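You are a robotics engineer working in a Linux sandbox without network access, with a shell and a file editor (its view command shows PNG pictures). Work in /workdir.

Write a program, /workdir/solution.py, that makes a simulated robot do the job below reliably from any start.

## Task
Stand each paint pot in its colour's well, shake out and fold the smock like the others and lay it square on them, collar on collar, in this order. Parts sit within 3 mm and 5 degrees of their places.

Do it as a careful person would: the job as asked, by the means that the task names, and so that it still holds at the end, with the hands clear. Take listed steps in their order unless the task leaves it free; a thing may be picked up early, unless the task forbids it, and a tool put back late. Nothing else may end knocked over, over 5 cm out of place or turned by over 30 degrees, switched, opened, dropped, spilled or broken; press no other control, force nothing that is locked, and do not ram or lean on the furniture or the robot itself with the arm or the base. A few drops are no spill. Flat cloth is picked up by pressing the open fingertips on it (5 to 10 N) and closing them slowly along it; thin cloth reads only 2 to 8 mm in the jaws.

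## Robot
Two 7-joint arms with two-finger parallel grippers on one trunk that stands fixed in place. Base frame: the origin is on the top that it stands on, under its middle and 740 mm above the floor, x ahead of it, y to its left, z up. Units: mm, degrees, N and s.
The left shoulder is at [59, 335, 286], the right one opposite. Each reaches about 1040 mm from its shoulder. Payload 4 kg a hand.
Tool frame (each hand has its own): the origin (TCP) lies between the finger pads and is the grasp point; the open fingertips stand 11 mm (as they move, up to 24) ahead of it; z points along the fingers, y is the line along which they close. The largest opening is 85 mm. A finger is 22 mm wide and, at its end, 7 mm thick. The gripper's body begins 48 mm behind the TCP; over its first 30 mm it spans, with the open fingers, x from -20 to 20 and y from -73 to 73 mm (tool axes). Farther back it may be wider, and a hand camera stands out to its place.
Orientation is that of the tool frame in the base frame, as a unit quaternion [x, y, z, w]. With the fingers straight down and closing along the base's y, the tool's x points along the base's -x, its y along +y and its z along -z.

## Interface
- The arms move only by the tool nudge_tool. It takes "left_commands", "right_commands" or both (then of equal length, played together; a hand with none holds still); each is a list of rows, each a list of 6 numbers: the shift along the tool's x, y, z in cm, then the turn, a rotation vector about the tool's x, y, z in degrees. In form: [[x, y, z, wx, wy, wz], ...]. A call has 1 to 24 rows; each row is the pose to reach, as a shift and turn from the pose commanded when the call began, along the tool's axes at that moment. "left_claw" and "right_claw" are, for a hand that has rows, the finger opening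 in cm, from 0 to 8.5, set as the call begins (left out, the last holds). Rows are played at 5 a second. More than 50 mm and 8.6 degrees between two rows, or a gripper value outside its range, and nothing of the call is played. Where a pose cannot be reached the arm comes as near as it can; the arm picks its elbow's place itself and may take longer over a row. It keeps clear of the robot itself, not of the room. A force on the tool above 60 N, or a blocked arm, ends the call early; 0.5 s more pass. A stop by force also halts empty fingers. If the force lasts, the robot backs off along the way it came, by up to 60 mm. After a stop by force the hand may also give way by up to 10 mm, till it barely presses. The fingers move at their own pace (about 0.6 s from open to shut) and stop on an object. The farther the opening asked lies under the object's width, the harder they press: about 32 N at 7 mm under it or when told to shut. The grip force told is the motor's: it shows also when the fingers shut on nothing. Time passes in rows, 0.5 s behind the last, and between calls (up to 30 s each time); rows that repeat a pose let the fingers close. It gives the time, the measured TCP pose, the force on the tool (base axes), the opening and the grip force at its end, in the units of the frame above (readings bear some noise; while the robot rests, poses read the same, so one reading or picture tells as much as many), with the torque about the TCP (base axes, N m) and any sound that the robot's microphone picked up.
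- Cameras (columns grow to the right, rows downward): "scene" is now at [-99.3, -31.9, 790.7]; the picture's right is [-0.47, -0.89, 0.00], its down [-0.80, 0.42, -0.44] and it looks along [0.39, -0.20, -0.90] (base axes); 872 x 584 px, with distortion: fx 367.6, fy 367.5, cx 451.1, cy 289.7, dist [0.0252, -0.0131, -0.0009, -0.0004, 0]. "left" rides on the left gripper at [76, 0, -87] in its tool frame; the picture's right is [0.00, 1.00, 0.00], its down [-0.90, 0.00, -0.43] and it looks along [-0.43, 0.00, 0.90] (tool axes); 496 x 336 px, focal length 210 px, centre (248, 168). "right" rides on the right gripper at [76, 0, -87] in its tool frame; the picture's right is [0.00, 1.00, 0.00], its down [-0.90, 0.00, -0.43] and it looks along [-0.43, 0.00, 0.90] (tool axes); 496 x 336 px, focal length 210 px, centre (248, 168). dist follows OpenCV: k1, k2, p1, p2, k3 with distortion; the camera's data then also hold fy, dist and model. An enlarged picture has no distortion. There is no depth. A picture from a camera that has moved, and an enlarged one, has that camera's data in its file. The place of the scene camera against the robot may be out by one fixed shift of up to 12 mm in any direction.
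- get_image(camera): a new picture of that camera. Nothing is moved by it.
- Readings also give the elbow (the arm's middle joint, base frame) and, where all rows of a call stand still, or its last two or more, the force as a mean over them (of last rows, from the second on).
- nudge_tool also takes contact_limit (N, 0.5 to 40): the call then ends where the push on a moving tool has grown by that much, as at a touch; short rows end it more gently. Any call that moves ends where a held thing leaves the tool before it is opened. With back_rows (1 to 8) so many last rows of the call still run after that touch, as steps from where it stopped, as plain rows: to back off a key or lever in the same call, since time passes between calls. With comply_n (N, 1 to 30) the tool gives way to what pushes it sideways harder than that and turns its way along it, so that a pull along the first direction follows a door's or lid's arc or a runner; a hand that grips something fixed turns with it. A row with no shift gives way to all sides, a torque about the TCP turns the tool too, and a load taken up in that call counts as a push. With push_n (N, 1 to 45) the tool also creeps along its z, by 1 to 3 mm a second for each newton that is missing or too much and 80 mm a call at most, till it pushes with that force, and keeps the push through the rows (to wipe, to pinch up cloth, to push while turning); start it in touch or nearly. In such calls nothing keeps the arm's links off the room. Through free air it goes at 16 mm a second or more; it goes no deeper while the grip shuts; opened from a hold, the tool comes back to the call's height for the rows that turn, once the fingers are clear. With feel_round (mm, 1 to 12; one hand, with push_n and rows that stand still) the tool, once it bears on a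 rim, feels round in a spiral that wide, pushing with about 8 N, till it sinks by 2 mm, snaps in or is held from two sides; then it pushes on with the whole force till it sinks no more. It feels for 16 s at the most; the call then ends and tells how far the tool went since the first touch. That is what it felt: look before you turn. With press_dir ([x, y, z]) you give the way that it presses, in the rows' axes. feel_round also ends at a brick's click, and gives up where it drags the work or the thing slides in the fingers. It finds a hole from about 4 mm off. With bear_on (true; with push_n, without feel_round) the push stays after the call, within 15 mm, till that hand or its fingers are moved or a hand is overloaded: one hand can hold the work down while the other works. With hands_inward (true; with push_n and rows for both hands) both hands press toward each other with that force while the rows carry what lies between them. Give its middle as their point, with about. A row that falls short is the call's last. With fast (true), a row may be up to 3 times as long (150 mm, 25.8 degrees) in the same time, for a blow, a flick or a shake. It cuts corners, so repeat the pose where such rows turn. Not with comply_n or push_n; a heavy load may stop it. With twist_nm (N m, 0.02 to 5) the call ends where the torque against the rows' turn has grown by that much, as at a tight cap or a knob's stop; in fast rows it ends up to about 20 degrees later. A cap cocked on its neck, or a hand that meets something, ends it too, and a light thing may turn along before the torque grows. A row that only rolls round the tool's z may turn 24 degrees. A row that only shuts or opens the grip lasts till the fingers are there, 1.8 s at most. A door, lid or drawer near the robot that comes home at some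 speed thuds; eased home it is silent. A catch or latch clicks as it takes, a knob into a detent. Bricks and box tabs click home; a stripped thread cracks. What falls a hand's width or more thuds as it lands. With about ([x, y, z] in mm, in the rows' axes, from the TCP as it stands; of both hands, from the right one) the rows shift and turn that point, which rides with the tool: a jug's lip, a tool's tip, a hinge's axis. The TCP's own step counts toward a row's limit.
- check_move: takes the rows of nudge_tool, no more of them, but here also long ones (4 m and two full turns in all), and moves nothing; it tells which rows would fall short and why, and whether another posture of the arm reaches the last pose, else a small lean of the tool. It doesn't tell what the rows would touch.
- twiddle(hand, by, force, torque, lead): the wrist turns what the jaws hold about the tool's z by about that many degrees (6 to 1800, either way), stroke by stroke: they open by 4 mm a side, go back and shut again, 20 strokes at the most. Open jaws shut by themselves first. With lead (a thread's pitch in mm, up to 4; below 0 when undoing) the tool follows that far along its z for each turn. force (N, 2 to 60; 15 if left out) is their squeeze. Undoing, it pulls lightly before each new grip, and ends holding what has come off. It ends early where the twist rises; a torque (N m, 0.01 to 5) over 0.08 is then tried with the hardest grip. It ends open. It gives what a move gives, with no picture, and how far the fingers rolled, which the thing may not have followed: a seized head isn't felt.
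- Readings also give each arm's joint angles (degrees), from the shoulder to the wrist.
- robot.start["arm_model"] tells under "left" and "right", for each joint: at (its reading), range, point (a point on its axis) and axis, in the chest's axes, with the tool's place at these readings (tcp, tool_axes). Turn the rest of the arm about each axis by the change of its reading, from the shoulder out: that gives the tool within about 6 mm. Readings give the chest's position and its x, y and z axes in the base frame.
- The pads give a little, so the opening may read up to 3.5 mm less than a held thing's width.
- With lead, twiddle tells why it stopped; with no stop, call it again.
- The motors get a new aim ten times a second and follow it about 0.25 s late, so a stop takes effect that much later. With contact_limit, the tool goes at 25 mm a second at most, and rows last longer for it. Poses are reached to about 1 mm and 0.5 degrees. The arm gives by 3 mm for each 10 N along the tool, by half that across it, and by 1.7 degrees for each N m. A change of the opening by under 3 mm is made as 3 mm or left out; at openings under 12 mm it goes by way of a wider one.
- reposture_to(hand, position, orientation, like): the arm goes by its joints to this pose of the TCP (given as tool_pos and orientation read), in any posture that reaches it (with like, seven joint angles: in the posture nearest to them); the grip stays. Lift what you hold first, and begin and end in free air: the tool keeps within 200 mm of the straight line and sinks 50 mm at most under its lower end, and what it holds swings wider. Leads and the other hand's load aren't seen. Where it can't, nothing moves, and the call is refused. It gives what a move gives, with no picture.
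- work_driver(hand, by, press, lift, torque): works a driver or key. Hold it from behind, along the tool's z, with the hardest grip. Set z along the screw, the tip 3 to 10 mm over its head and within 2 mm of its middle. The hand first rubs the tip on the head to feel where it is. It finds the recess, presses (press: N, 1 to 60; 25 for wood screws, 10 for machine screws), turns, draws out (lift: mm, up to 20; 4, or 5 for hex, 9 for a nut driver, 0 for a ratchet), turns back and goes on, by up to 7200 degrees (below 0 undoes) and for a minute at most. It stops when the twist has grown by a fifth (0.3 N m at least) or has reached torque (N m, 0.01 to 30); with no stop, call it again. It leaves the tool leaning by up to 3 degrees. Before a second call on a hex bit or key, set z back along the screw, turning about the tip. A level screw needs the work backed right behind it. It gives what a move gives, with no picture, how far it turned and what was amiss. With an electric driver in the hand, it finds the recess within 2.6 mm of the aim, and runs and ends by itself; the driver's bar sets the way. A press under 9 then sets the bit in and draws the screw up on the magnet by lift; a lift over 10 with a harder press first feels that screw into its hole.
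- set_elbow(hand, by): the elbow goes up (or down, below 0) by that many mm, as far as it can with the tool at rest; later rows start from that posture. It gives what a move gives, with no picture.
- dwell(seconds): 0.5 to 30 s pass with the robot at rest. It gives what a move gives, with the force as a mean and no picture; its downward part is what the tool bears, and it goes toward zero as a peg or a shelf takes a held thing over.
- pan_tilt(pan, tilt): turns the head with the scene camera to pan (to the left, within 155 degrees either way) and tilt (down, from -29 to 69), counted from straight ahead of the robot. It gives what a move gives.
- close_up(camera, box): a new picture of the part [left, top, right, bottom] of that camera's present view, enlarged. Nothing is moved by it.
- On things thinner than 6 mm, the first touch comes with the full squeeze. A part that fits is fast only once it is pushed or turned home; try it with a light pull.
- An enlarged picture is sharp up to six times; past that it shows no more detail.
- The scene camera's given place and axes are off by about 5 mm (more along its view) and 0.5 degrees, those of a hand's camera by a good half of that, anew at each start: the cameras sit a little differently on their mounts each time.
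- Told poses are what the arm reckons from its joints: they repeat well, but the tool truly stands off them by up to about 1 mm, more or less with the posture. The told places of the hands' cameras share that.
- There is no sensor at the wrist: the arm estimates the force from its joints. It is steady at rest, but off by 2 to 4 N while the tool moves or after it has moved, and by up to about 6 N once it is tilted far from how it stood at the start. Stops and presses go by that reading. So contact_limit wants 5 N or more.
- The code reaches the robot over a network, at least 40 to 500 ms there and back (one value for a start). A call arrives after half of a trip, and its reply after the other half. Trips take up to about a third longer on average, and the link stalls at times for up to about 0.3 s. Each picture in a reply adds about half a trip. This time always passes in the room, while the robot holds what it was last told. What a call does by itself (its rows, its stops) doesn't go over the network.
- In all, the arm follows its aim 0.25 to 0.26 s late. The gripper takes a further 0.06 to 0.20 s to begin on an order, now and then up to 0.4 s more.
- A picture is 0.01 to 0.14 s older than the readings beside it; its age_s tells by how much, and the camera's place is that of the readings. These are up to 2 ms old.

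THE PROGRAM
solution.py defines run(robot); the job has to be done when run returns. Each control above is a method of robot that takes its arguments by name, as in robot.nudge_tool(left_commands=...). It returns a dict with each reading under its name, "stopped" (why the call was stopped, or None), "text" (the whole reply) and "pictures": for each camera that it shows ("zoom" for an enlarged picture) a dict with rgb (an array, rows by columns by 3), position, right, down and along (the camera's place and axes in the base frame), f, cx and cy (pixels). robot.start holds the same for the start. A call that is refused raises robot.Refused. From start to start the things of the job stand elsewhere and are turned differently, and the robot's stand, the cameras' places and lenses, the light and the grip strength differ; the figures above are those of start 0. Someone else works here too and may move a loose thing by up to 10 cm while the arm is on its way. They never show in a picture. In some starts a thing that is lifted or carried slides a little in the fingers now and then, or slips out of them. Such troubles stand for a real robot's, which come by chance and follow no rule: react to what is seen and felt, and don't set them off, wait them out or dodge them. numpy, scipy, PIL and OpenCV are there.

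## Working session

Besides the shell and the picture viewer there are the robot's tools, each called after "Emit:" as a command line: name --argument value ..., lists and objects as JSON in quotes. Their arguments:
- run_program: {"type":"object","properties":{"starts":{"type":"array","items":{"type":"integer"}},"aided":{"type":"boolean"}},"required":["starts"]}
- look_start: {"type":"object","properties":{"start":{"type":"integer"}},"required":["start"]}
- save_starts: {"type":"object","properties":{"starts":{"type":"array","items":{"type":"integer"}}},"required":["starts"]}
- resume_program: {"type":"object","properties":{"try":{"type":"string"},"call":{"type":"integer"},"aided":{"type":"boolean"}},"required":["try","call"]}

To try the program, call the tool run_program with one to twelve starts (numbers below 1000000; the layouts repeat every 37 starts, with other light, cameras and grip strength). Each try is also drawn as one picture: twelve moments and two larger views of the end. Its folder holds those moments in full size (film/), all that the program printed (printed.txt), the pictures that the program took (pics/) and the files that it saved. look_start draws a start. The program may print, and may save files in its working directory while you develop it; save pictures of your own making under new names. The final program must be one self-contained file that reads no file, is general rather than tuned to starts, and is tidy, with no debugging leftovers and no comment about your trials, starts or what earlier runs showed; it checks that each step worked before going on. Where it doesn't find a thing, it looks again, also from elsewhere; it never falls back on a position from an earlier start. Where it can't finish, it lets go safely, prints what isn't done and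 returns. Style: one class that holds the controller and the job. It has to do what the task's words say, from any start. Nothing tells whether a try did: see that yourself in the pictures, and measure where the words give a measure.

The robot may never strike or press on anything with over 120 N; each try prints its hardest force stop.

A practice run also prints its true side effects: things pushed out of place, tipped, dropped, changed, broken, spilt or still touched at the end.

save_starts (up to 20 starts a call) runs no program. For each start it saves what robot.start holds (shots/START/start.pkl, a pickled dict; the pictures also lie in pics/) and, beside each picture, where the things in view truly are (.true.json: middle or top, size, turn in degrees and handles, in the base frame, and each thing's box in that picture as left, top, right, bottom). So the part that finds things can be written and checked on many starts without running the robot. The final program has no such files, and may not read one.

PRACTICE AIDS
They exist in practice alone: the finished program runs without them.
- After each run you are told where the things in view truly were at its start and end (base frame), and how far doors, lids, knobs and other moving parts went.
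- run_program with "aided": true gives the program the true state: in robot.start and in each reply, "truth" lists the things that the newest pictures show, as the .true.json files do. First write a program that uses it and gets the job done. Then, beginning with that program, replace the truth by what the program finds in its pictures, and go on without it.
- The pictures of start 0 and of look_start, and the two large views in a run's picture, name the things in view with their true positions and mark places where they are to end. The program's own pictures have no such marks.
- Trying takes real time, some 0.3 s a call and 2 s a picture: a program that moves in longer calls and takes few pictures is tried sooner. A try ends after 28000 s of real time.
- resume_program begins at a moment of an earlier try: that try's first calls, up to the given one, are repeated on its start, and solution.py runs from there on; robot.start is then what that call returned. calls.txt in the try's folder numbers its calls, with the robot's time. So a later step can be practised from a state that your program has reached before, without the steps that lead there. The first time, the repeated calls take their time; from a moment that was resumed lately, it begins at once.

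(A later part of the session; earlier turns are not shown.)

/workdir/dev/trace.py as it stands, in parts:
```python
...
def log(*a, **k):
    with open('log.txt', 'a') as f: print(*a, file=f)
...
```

Emit:
run_program --starts '[1,0,22,34,36,13,6,9,18,20,4,12]' --aided true

```text
start 1: the program ran to its end; ended at 381 s after 152 calls; force stops 0; side effects: none; picture: runs/044_start1/film.png
truly, at the start (base frame, mm): paint pot middle [446.0, 179.0, 23.0], turned -34.0 degrees; paint pot middle [496.0, -13.0, 32.0], turned -17.0 degrees; paint pot middle [415.0, -53.0, 32.0], turned 100.0 degrees; paint pot middle [506.0, 94.0, 32.0], turned -109.0 degrees; paint pot middle [385.0, 17.0, 32.0], turned -74.0 degrees; yellow painting smock middle [110.0, -748.0, 32.0], its own corners (two of the hem, then the upper outer ends) [[105.0, -827.0, 1.0], [105.0, -754.0, 1.0], [214.0, -711.0, 1.0], [27.0, -793.0, 1.0]], the middle of its top edge [142.0, -668.0, 5.0], 21% lying open; folded smock middle [384.0, -702.0, 40.0], turned 95.0 degrees; pots board middle [370.0, 15.0, 5.0], turned 90.0 degrees; folded smock middle [371.0, -709.0, 19.0], turned 92.0 degrees; beech pot holder middle [288.0, 15.0, 18.0], turned 90.0 degrees; smock board middle [379.0, -707.0, 5.0], turned 93.0 degrees
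truly, at the end (base frame, mm): paint pot middle [446.0, 179.0, 23.0], turned -34.0 degrees; paint pot middle [496.0, -13.0, 32.0], turned -17.0 degrees; paint pot middle [415.0, -53.0, 32.0], turned 100.0 degrees; paint pot middle [506.0, 94.0, 32.0], turned -109.0 degrees; paint pot middle [385.0, 17.0, 32.0], turned -74.0 degrees; yellow painting smock middle [347.0, -332.0, 6.0], its own corners (two of the hem, then the upper outer ends) [[311.0, -118.0, 13.0], [447.0, -111.0, 2.0], [554.0, -405.0, 11.0], [359.0, -460.0, 10.0]], the middle of its top edge [330.0, -527.0, 2.0], 71% lying open
enough

start 0: the program ran to its end; ended at 380 s after 159 calls; force stops 0; side effects: none; picture: runs/044_start0/film.png
truly, at the start (base frame, mm): paint pot middle [324.0, 339.0, 23.0], turned -69.0 degrees; paint pot middle [376.0, 106.0, 32.0], turned -87.0 degrees; paint pot middle [315.0, 97.0, 32.0], turned 100.0 degrees; paint pot middle [397.0, 306.0, 19.0], turned 169.0 degrees; paint pot middle [324.0, 198.0, 32.0], turned -162.0 degrees; yellow painting smock middle [-31.0, -627.0, 32.0], its own corners (two of the hem, then the upper outer ends) [[4.0, -698.0, 1.0], [-32.0, -635.0, 1.0], [41.0, -543.0, 1.0], [-80.0, -708.0, 1.0]], the middle of its top edge [-43.0, -541.0, 5.0], 21% lying open; pots board middle [270.0, 165.0, 5.0], turned 90.0 degrees; beech pot holder middle [188.0, 165.0, 18.0], turned 90.0 degrees
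truly, at the end (base frame, mm): paint pot middle [324.0, 339.0, 23.0], turned -69.0 degrees; paint pot middle [376.0, 106.0, 32.0], turned -87.0 degrees; paint pot middle [315.0, 97.0, 32.0], turned 100.0 degrees; paint pot middle [397.0, 306.0, 19.0], turned 169.0 degrees; paint pot middle [324.0, 198.0, 32.0], turned -162.0 degrees; yellow painting smock middle [252.0, -203.0, 6.0], its own corners (two of the hem, then the upper outer ends) [[385.0, 11.0, 2.0], [210.0, 32.0, 11.0], [263.0, -303.0, 8.0], [445.0, -333.0, 5.0]], the middle of its top edge [190.0, -401.0, 2.0], 72% lying open
enough

start 22: the program ran to its end; ended at 313 s after 143 calls; force stops 0; side effects: none; picture: runs/044_start22/film.png
truly, at the start (base frame, mm): paint pot middle [351.0, 61.0, 18.0], turned -6.0 degrees; paint pot middle [464.0, -116.0, 18.0], turned -86.0 degrees; paint pot middle [347.0, -156.0, 32.0], turned -144.0 degrees; paint pot middle [465.0, -24.0, 19.0], turned 98.0 degrees; paint pot middle [280.0, -98.0, 32.0], turned -90.0 degrees; yellow painting smock middle [-34.0, -864.0, 32.0], its own corners (two of the hem, then the upper outer ends) [[-1.0, -936.0, 1.0], [-35.0, -871.0, 1.0], [40.0, -782.0, 1.0], [-86.0, -942.0, 1.0]], the middle of its top edge [-43.0, -778.0, 5.0], 20% lying open; folded smock middle [300.0, -748.0, 40.0], turned 84.0 degrees; folded smock middle [290.0, -745.0, 19.0], turned 81.0 degrees; smock board middle [295.0, -752.0, 5.0], turned 83.0 degrees; pots board middle [270.0, -85.0, 5.0], turned 90.0 degrees; beech pot holder middle [188.0, -85.0, 18.0], turned 90.0 degrees
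truly, at the end (base frame, mm): paint pot middle [351.0, 61.0, 18.0], turned -6.0 degrees; paint pot middle [470.0, -212.0, 18.0], turned 90.0 degrees; paint pot middle [347.0, -155.0, 32.0], turned -144.0 degrees; paint pot middle [465.0, -24.0, 19.0], turned 98.0 degrees; paint pot middle [280.0, -97.0, 32.0], turned -90.0 degrees; yellow painting smock middle [269.0, -417.0, 6.0], its own corners (two of the hem, then the upper outer ends) [[201.0, -201.0, 8.0], [384.0, -191.0, 2.0], [492.0, -512.0, 0.0], [262.0, -531.0, 7.0]], the middle of its top edge [253.0, -612.0, 2.0], 75% lying open
enough

start 34: the program ran to its end; ended at 346 s after 142 calls; force stops 0; side effects: none; picture: runs/044_start34/film.png
truly, at the start (base frame, mm): paint pot middle [382.0, 56.0, 23.0], turned 16.0 degrees; paint pot middle [515.0, -179.0, 32.0], turned 119.0 degrees; paint pot middle [415.0, -153.0, 32.0], turned 100.0 degrees; paint pot middle [492.0, -20.0, 32.0], turned -150.0 degrees; paint pot middle [440.0, -94.0, 32.0], turned 95.0 degrees; yellow painting smock middle [91.0, -886.0, 32.0], its own corners (two of the hem, then the upper outer ends) [[103.0, -964.0, 1.0], [88.0, -893.0, 1.0], [186.0, -828.0, 1.0], [19.0, -947.0, 1.0]], the middle of its top edge [106.0, -801.0, 5.0], 21% lying open; folded smock middle [400.0, -798.0, 40.0], turned 76.0 degrees; folded smock middle [390.0, -797.0, 19.0], turned 74.0 degrees; smock board middle [393.0, -801.0, 5.0], turned 75.0 degrees; pots board middle [370.0, -85.0, 5.0], turned 90.0 degrees; beech pot holder middle [288.0, -85.0, 18.0], turned 90.0 degrees
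truly, at the end (base frame, mm): paint pot middle [382.0, 56.0, 23.0], turned 16.0 degrees; paint pot middle [454.0, -238.0, 19.0], turned -4.0 degrees; paint pot middle [415.0, -153.0, 32.0], turned 100.0 degrees; paint pot middle [492.0, -20.0, 32.0], turned -150.0 degrees; paint pot middle [440.0, -94.0, 32.0], turned 95.0 degrees; yellow painting smock middle [338.0, -443.0, 6.0], its own corners (two of the hem, then the upper outer ends) [[452.0, -239.0, 40.0], [324.0, -224.0, 11.0], [345.0, -567.0, 5.0], [528.0, -551.0, 7.0]], the middle of its top edge [280.0, -641.0, 2.0], 70% lying open
enough

start 36: the program ran to its end; ended at 330 s after 130 calls; force stops 0; side effects: none; picture: runs/044_start36/film.png
truly, at the start (base frame, mm): paint pot middle [355.0, 173.0, 23.0], turned -21.0 degrees; paint pot middle [458.0, -184.0, 18.0], turned -1.0 degrees; paint pot middle [455.0, 38.0, 32.0], turned 69.0 degrees; paint pot middle [469.0, -45.0, 32.0], turned 125.0 degrees; paint pot middle [344.0, 3.0, 32.0], turned -122.0 degrees; yellow painting smock middle [48.0, -814.0, 32.0], its own corners (two of the hem, then the upper outer ends) [[36.0, -892.0, 1.0], [43.0, -820.0, 1.0], [156.0, -787.0, 1.0], [-38.0, -851.0, 1.0]], the middle of its top edge [88.0, -737.0, 5.0], 21% lying open; folded smock middle [355.0, -761.0, 40.0], turned 85.0 degrees; folded smock middle [345.0, -759.0, 19.0], turned 82.0 degrees; smock board middle [349.0, -765.0, 5.0], turned 84.0 degrees; pots board middle [320.0, -35.0, 5.0], turned 90.0 degrees; beech pot holder middle [238.0, -35.0, 18.0], turned 90.0 degrees
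truly, at the end (base frame, mm): paint pot middle [355.0, 173.0, 23.0], turned -21.0 degrees; paint pot middle [347.0, -172.0, 19.0], turned -10.0 degrees; paint pot middle [455.0, 38.0, 32.0], turned 69.0 degrees; paint pot middle [469.0, -45.0, 32.0], turned 125.0 degrees; paint pot middle [344.0, 3.0, 32.0], turned -122.0 degrees; yellow painting smock middle [304.0, -388.0, 6.0], its own corners (two of the hem, then the upper outer ends) [[254.0, -168.0, 7.0], [396.0, -161.0, 16.0], [518.0, -472.0, 7.0], [294.0, -507.0, 7.0]], the middle of its top edge [289.0, -586.0, 2.0], 74% lying open
enough

start 13: the program ran to its end; ended at 326 s after 128 calls; force stops 0; side effects: none; picture: runs/044_start13/film.png
truly, at the start (base frame, mm): paint pot middle [263.0, 240.0, 23.0], turned -1.0 degrees; paint pot middle [400.0, 36.0, 32.0], turned -79.0 degrees; paint pot middle [385.0, -75.0, 18.0], turned 4.0 degrees; paint pot middle [382.0, 99.0, 32.0], turned 125.0 degrees; paint pot middle [315.0, 65.0, 32.0], turned 150.0 degrees; yellow painting smock middle [-29.0, -670.0, 32.0], its own corners (two of the hem, then the upper outer ends) [[-40.0, -749.0, 1.0], [-34.0, -676.0, 1.0], [78.0, -641.0, 1.0], [-115.0, -709.0, 1.0]], the middle of its top edge [10.0, -593.0, 5.0], 21% lying open; folded smock middle [306.0, -709.0, 40.0], turned 95.0 degrees; folded smock middle [294.0, -716.0, 19.0], turned 92.0 degrees; smock board middle [301.0, -714.0, 5.0], turned 94.0 degrees; pots board middle [270.0, 65.0, 5.0], turned 90.0 degrees
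truly, at the end (base frame, mm): paint pot middle [263.0, 240.0, 23.0], turned -1.0 degrees; paint pot middle [377.0, -3.0, 28.0], turned -5.0 degrees; paint pot middle [389.0, -60.0, 19.0], turned 13.0 degrees; paint pot middle [382.0, 99.0, 32.0], turned 125.0 degrees; paint pot middle [315.0, 65.0, 32.0], turned 150.0 degrees; yellow painting smock middle [263.0, -294.0, 7.0], its own corners (two of the hem, then the upper outer ends) [[363.0, -80.0, 23.0], [210.0, -82.0, 4.0], [259.0, -402.0, 8.0], [457.0, -383.0, 7.0]], the middle of its top edge [217.0, -486.0, 2.0], 70% lying open
enough

start 6: the program ran to its end; ended at 376 s after 138 calls; force stops 0; side effects: none; picture: runs/044_start6/film.png
truly, at the start (base frame, mm): paint pot middle [180.0, 313.0, 23.0], turned -180.0 degrees; paint pot middle [396.0, 139.0, 32.0], turned 2.0 degrees; paint pot middle [353.0, 199.0, 32.0], turned 94.0 degrees; paint pot middle [299.0, 267.0, 32.0], turned 93.0 degrees; paint pot middle [265.0, 187.0, 32.0], turned 29.0 degrees; yellow painting smock middle [607.0, -610.0, 32.0], its own corners (two of the hem, then the upper outer ends) [[649.0, -677.0, 2.0], [607.0, -618.0, 1.0], [670.0, -519.0, 1.0], [566.0, -695.0, 1.0]], the middle of its top edge [586.0, -526.0, 5.0], 20% lying open; folded smock middle [751.0, -326.0, 40.0], turned 123.0 degrees; pots board middle [251.0, 130.0, 5.0], turned 135.0 degrees; folded smock middle [742.0, -332.0, 19.0], turned 121.0 degrees; smock board middle [749.0, -333.0, 5.0], turned 122.0 degrees; beech pot holder middle [193.0, 72.0, 18.0], turned 135.0 degrees
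truly, at the end (base frame, mm): paint pot middle [180.0, 313.0, 23.0], turned -180.0 degrees; paint pot middle [414.0, 90.0, 19.0], turned 36.0 degrees; paint pot middle [353.0, 199.0, 32.0], turned 94.0 degrees; paint pot middle [299.0, 267.0, 32.0], turned 93.0 degrees; paint pot middle [265.0, 187.0, 32.0], turned 29.0 degrees; yellow painting smock middle [459.0, -123.0, 8.0], its own corners (two of the hem, then the upper outer ends) [[289.0, 8.0, 7.0], [373.0, 108.0, 10.0], [672.0, -38.0, 10.0], [546.0, -200.0, 7.0]], the middle of its top edge [580.0, -278.0, 2.0], 70% lying open
enough

start 9: the program ran to its end; ended at 352 s after 130 calls; force stops 0; side effects: none; picture: runs/044_start9/film.png
truly, at the start (base frame, mm): paint pot middle [361.0, 399.0, 23.0], turned -162.0 degrees; paint pot middle [510.0, 145.0, 32.0], turned -131.0 degrees; paint pot middle [423.0, 132.0, 32.0], turned 175.0 degrees; paint pot middle [480.0, 311.0, 32.0], turned 124.0 degrees; paint pot middle [415.0, 215.0, 32.0], turned 150.0 degrees; yellow painting smock middle [84.0, -521.0, 32.0], its own corners (two of the hem, then the upper outer ends) [[113.0, -595.0, 1.0], [83.0, -529.0, 1.0], [163.0, -444.0, 1.0], [28.0, -597.0, 1.0]], the middle of its top edge [80.0, -435.0, 5.0], 21% lying open; pots board middle [370.0, 215.0, 5.0], turned 90.0 degrees; beech pot holder middle [288.0, 215.0, 18.0], turned 90.0 degrees
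truly, at the end (base frame, mm): paint pot middle [361.0, 399.0, 23.0], turned -162.0 degrees; paint pot middle [510.0, 145.0, 32.0], turned -131.0 degrees; paint pot middle [423.0, 132.0, 32.0], turned 174.0 degrees; paint pot middle [480.0, 311.0, 32.0], turned 124.0 degrees; paint pot middle [415.0, 215.0, 32.0], turned 150.0 degrees; yellow painting smock middle [356.0, -137.0, 7.0], its own corners (two of the hem, then the upper outer ends) [[298.0, -181.0, 17.0], [392.0, -251.0, 9.0], [601.0, -149.0, 6.0], [291.0, 39.0, 12.0]], the middle of its top edge [425.0, 30.0, 2.0], 70% lying open
enough

start 18: the program ran to its end; ended at 394 s after 178 calls; force stops 0; side effects: none; picture: runs/044_start18/film.png
truly, at the start (base frame, mm): paint pot middle [444.0, 63.0, 18.0], turned 6.0 degrees; paint pot middle [509.0, -183.0, 32.0], turned 104.0 degrees; paint pot middle [401.0, -170.0, 32.0], turned -110.0 degrees; paint pot middle [501.0, -55.0, 32.0], turned -117.0 degrees; paint pot middle [389.0, -80.0, 32.0], turned 177.0 degrees; yellow painting smock middle [103.0, -833.0, 32.0], its own corners (two of the hem, then the upper outer ends) [[125.0, -909.0, 1.0], [101.0, -841.0, 1.0], [189.0, -764.0, 1.0], [40.0, -903.0, 1.0]], the middle of its top edge [107.0, -747.0, 5.0], 20% lying open; folded smock middle [394.0, -787.0, 40.0], turned 93.0 degrees; pots board middle [370.0, -85.0, 5.0], turned 90.0 degrees; beech pot holder middle [288.0, -85.0, 18.0], turned 90.0 degrees; folded smock middle [383.0, -793.0, 19.0], turned 91.0 degrees; smock board middle [389.0, -792.0, 5.0], turned 92.0 degrees
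truly, at the end (base frame, mm): paint pot middle [444.0, 63.0, 18.0], turned 6.0 degrees; paint pot middle [486.0, -207.0, 19.0], turned -176.0 degrees; paint pot middle [401.0, -170.0, 32.0], turned -110.0 degrees; paint pot middle [501.0, -55.0, 32.0], turned -117.0 degrees; paint pot middle [389.0, -80.0, 32.0], turned 177.0 degrees; yellow painting smock middle [345.0, -442.0, 6.0], its own corners (two of the hem, then the upper outer ends) [[286.0, -209.0, 4.0], [469.0, -232.0, 14.0], [548.0, -548.0, 8.0], [358.0, -540.0, 5.0]], the middle of its top edge [309.0, -638.0, 2.0], 73% lying open
enough

start 20: the program ran to its end; ended at 350 s after 142 calls; force stops 0; side effects: none; picture: runs/044_start20/film.png
truly, at the start (base frame, mm): paint pot middle [339.0, 244.0, 32.0], turned -33.0 degrees; paint pot middle [461.0, 121.0, 18.0], turned -94.0 degrees; paint pot middle [315.0, 97.0, 32.0], turned 100.0 degrees; paint pot middle [407.0, 241.0, 32.0], turned -88.0 degrees; paint pot middle [315.0, 165.0, 32.0], turned 150.0 degrees; yellow painting smock middle [-49.0, -615.0, 32.0], its own corners (two of the hem, then the upper outer ends) [[-58.0, -694.0, 1.0], [-54.0, -621.0, 1.0], [57.0, -584.0, 1.0], [-134.0, -656.0, 1.0]], the middle of its top edge [-12.0, -537.0, 5.0], 20% lying open; pots board middle [270.0, 165.0, 5.0], turned 90.0 degrees; beech pot holder middle [188.0, 165.0, 18.0], turned 90.0 degrees; folded smock middle [299.0, -530.0, 40.0], turned 88.0 degrees; folded smock middle [289.0, -530.0, 19.0], turned 85.0 degrees; smock board middle [294.0, -534.0, 5.0], turned 87.0 degrees
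truly, at the end (base frame, mm): paint pot middle [338.0, 243.0, 32.0], turned -34.0 degrees; paint pot middle [461.0, 121.0, 19.0], turned -94.0 degrees; paint pot middle [313.0, 97.0, 32.0], turned 99.0 degrees; paint pot middle [406.0, 240.0, 32.0], turned -88.0 degrees; paint pot middle [314.0, 164.0, 32.0], turned 149.0 degrees; yellow painting smock middle [267.0, -198.0, 7.0], its own corners (two of the hem, then the upper outer ends) [[246.0, 30.0, 7.0], [397.0, 17.0, 2.0], [472.0, -314.0, 4.0], [248.0, -301.0, 17.0]], the middle of its top edge [226.0, -395.0, 2.0], 72% lying open
enough

start 4: the program ran to its end; ended at 340 s after 151 calls; force stops 0; side effects: none; picture: runs/044_start4/film.png
truly, at the start (base frame, mm): paint pot middle [295.0, 199.0, 23.0], turned 40.0 degrees; paint pot middle [510.0, 48.0, 18.0], turned -89.0 degrees; paint pot middle [451.0, -128.0, 32.0], turned 164.0 degrees; paint pot middle [350.0, -114.0, 32.0], turned -61.0 degrees; paint pot middle [513.0, -5.0, 18.0], turned 80.0 degrees; yellow painting smock middle [32.0, -803.0, 32.0], its own corners (two of the hem, then the upper outer ends) [[11.0, -880.0, 1.0], [26.0, -808.0, 1.0], [141.0, -788.0, 1.0], [-58.0, -831.0, 1.0]], the middle of its top edge [79.0, -731.0, 5.0], 20% lying open; folded smock middle [329.0, -824.0, 40.0], turned 91.0 degrees; folded smock middle [319.0, -828.0, 19.0], turned 88.0 degrees; smock board middle [324.0, -829.0, 5.0], turned 90.0 degrees; pots board middle [320.0, -35.0, 5.0], turned 90.0 degrees; beech pot holder middle [238.0, -35.0, 18.0], turned 90.0 degrees
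truly, at the end (base frame, mm): paint pot middle [295.0, 199.0, 23.0], turned 40.0 degrees; paint pot middle [510.0, 48.0, 18.0], turned -89.0 degrees; paint pot middle [356.0, -158.0, 19.0], turned 180.0 degrees; paint pot middle [421.0, -74.0, 32.0], turned -69.0 degrees; paint pot middle [513.0, -5.0, 18.0], turned 80.0 degrees; yellow painting smock middle [278.0, -386.0, 7.0], its own corners (two of the hem, then the upper outer ends) [[244.0, -168.0, 6.0], [370.0, -181.0, 32.0], [475.0, -494.0, 4.0], [297.0, -506.0, 13.0]], the middle of its top edge [242.0, -574.0, 2.0], 68% lying open
enough

start 12: the program ran to its end; ended at 385 s after 154 calls; force stops 0; side effects: none; picture: runs/044_start12/film.png
truly, at the start (base frame, mm): paint pot middle [400.0, 258.0, 19.0], turned 10.0 degrees; paint pot middle [490.0, 59.0, 32.0], turned -112.0 degrees; paint pot middle [415.0, 47.0, 32.0], turned 100.0 degrees; paint pot middle [482.0, 149.0, 32.0], turned 125.0 degrees; paint pot middle [415.0, 115.0, 32.0], turned 150.0 degrees; yellow painting smock middle [94.0, -647.0, 32.0], its own corners (two of the hem, then the upper outer ends) [[79.0, -725.0, 1.0], [88.0, -652.0, 1.0], [201.0, -623.0, 1.0], [6.0, -681.0, 1.0]], the middle of its top edge [136.0, -571.0, 5.0], 21% lying open; beech pot holder middle [288.0, 115.0, 18.0], turned 90.0 degrees; pots board middle [370.0, 115.0, 5.0], turned 90.0 degrees; folded smock middle [394.0, -645.0, 40.0], turned 95.0 degrees; folded smock middle [381.0, -652.0, 19.0], turned 92.0 degrees; smock board middle [389.0, -650.0, 5.0], turned 94.0 degrees
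truly, at the end (base frame, mm): paint pot middle [400.0, 258.0, 19.0], turned 10.0 degrees; paint pot middle [490.0, 59.0, 32.0], turned -112.0 degrees; paint pot middle [415.0, 47.0, 32.0], turned 100.0 degrees; paint pot middle [482.0, 149.0, 32.0], turned 125.0 degrees; paint pot middle [415.0, 115.0, 32.0], turned 150.0 degrees; yellow painting smock middle [346.0, -245.0, 6.0], its own corners (two of the hem, then the upper outer ends) [[470.0, -22.0, 2.0], [323.0, -21.0, 16.0], [339.0, -350.0, 5.0], [549.0, -356.0, 6.0]], the middle of its top edge [301.0, -446.0, 2.0], 72% lying open
enough
```

```bash
cd /workdir/dev && cat > t_lays.py <<'E'
import re,glob,sys,numpy as np
rows=[]
for d in sorted(glob.glob(f'/workdir/runs/{sys.argv[1]}_start*')):
    v=None;k=0
    for l in open(d+'/log.txt'):
        if l.startswith('NOTE variant'): v=[float(x) for x in l.split()[2:]]
        if l.startswith('NOTE span'): span=float(l.split()[2])
        if l.startswith('NOTE fit'):
            n=[float(x) for x in re.findall(r'-?\d+\.?\d*',l)]
            if v:
                k+=1
                fr,cr,mis,hem,neck,area,fl=n[:3],n[3:5],n[5],n[6],n[7],n[8],n[9:14]
                up='True' in l.split(']')[-1].split()[0]
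                rows.append((int(d.split('start')[1]),k,*v,span,mis,hem,neck,area,fl[3]+14,fl[4]+5.5,up,(fr[2]-cr[1]-90+180)%360-180))
            else: k=0
            v=None
R=np.array(rows,float)
np.set_printoptions(linewidth=200,suppress=True,precision=1,threshold=100000)
print('start k tilt slack more lat span misfit hem neck area tuck wrinkle up slant'); print(R)
np.save('lays.npy',R)
E
python t_lays.py 044
```

```text
start k tilt slack more lat span misfit hem neck area tuck wrinkle up slant
[[   0.     1.    12.     4.    36.   193.   352.2    6.    56.    75.   984.    17.1    7.2    1.     4. ]
 [   0.     2.    12.     4.    20.   203.   358.     2.9   82.    67.  1039.     4.9    3.3    0.    -3.2]
 [   0.     3.    24.     4.    36.   198.   325.5    4.6   82.    57.  1053.     6.6    4.     1.    -3.8]
 [   0.     4.    12.    16.    20.   199.   357.4    3.5   87.    87.  1080.     9.3    4.8    0.    -1.3]
 [   1.     1.     0.    16.    20.   198.   358.7    4.9   85.    80.  1044.    14.8    3.1    0.    -2.8]
 [   1.     2.    24.    28.    36.   200.   358.     3.7   87.    62.  1064.     1.     3.5    1.    -4.3]
 [   1.     3.    12.    16.    20.   199.   358.3    4.5   90.    76.  1043.    16.1   10.8    0.    -3.6]
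 [   1.     4.    24.    28.    36.   199.   356.9    3.6   76.    56.  1031.     4.1    7.7    1.    -3.3]
 [  12.     1.    24.    28.    20.   192.   340.     7.5   62.    45.   956.    28.     7.1    1.    -0.8]
 [  12.     2.     0.     4.    36.   197.   357.5    3.1   73.    90.  1071.     1.5    2.2    0.     2. ]
 [  12.     3.    12.     4.    20.   200.   359.1    3.8   91.    69.  1047.     7.8    3.2    1.    -4. ]
 [  12.     4.    12.     4.    36.   199.   355.3    3.2   85.    78.  1043.     2.9    9.8    0.    -2.2]
 [  13.     1.     0.     4.    52.   188.   305.3    7.5   84.    85.   913.     3.1    9.4    1.     0. ]
 [  13.     2.    12.    28.    52.   194.   330.5    4.8   36.    93.   990.    10.7    9.7    0.     8.2]
 [  18.     1.     0.     4.    20.   192.   355.8    7.8   89.    78.  1006.    10.     2.4    1.    -2. ]
 [  18.     2.   -12.     4.    52.   197.   359.     3.2   69.    80.  1034.     4.     4.4    0.     0.8]
 [  18.     3.     0.    28.    52.   198.   349.1    5.1   79.    66.  1035.     2.1    3.     1.    -2.7]
 [  18.     4.    12.     4.    20.   201.   356.5    3.3   77.    69.  1021.     6.4    5.2    0.    -1.7]
 [  18.     5.    12.    16.    52.   198.   353.4    4.    75.    49.  1019.     4.     9.5    1.    -4.2]
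 [  20.     1.    24.    28.    36.   196.   344.7    7.3   39.    50.   844.    13.4    9.5    1.     2.5]
 [  20.     2.    24.    28.    36.   199.   272.2    6.1   60.    74.   926.    51.8    4.3    0.     2.8]
 [  20.     3.   -12.    16.    52.   192.   357.8    3.1   63.    87.  1054.     4.6    4.3    1.     4.8]
 [  22.     1.     0.     4.    36.   198.   354.8    4.    64.    71.  1022.     3.     6.3    1.     1.8]
 [  22.     2.     0.    28.    36.   203.   358.2    3.9   72.    94.  1082.     4.7    2.4    0.     2.8]
 [  22.     3.    12.    16.    52.   204.   358.7    4.7   67.    82.  1078.     4.5    4.8    1.     3. ]
 [  34.     1.     0.    16.    52.   211.   358.2    4.6   75.    59.   997.    22.1    5.3    0.    -3.8]
 [  36.     1.    24.     4.    20.   191.   356.1    5.5   55.    74.   975.    16.1    6.7    1.     3.4]
 [   4.     1.    24.    28.    36.   194.   347.7    5.6   48.    76.   986.     4.6   10.8    1.     4.2]
 [   4.     2.     0.    28.    36.   204.   359.2    2.8   92.    72.  1064.     5.3    5.     0.    -3.7]
 [   4.     3.    12.    16.    20.   199.   353.     4.1   95.    77.  1083.     1.6    2.8    1.    -3.5]
 [   4.     4.    24.    28.    36.   198.   350.3    4.9   52.    92.   987.    14.     6.9    0.     5. ]
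 [   6.     1.    24.    16.    36.   192.   359.1    6.1   43.    61.   926.    11.6   11.7    1.     4. ]
 [   6.     2.    24.     4.    52.   200.   358.3    5.1   45.    83.   972.     4.8   13.5    0.     5. ]
 [   6.     3.   -12.    16.    52.   200.   358.7    4.8   91.    75.  1072.     6.4    4.5    1.    -2.2]
 [   9.     1.    24.    28.    20.   189.   323.7    8.3   77.    78.   913.     1.7    3.     1.    -0.2]]
```

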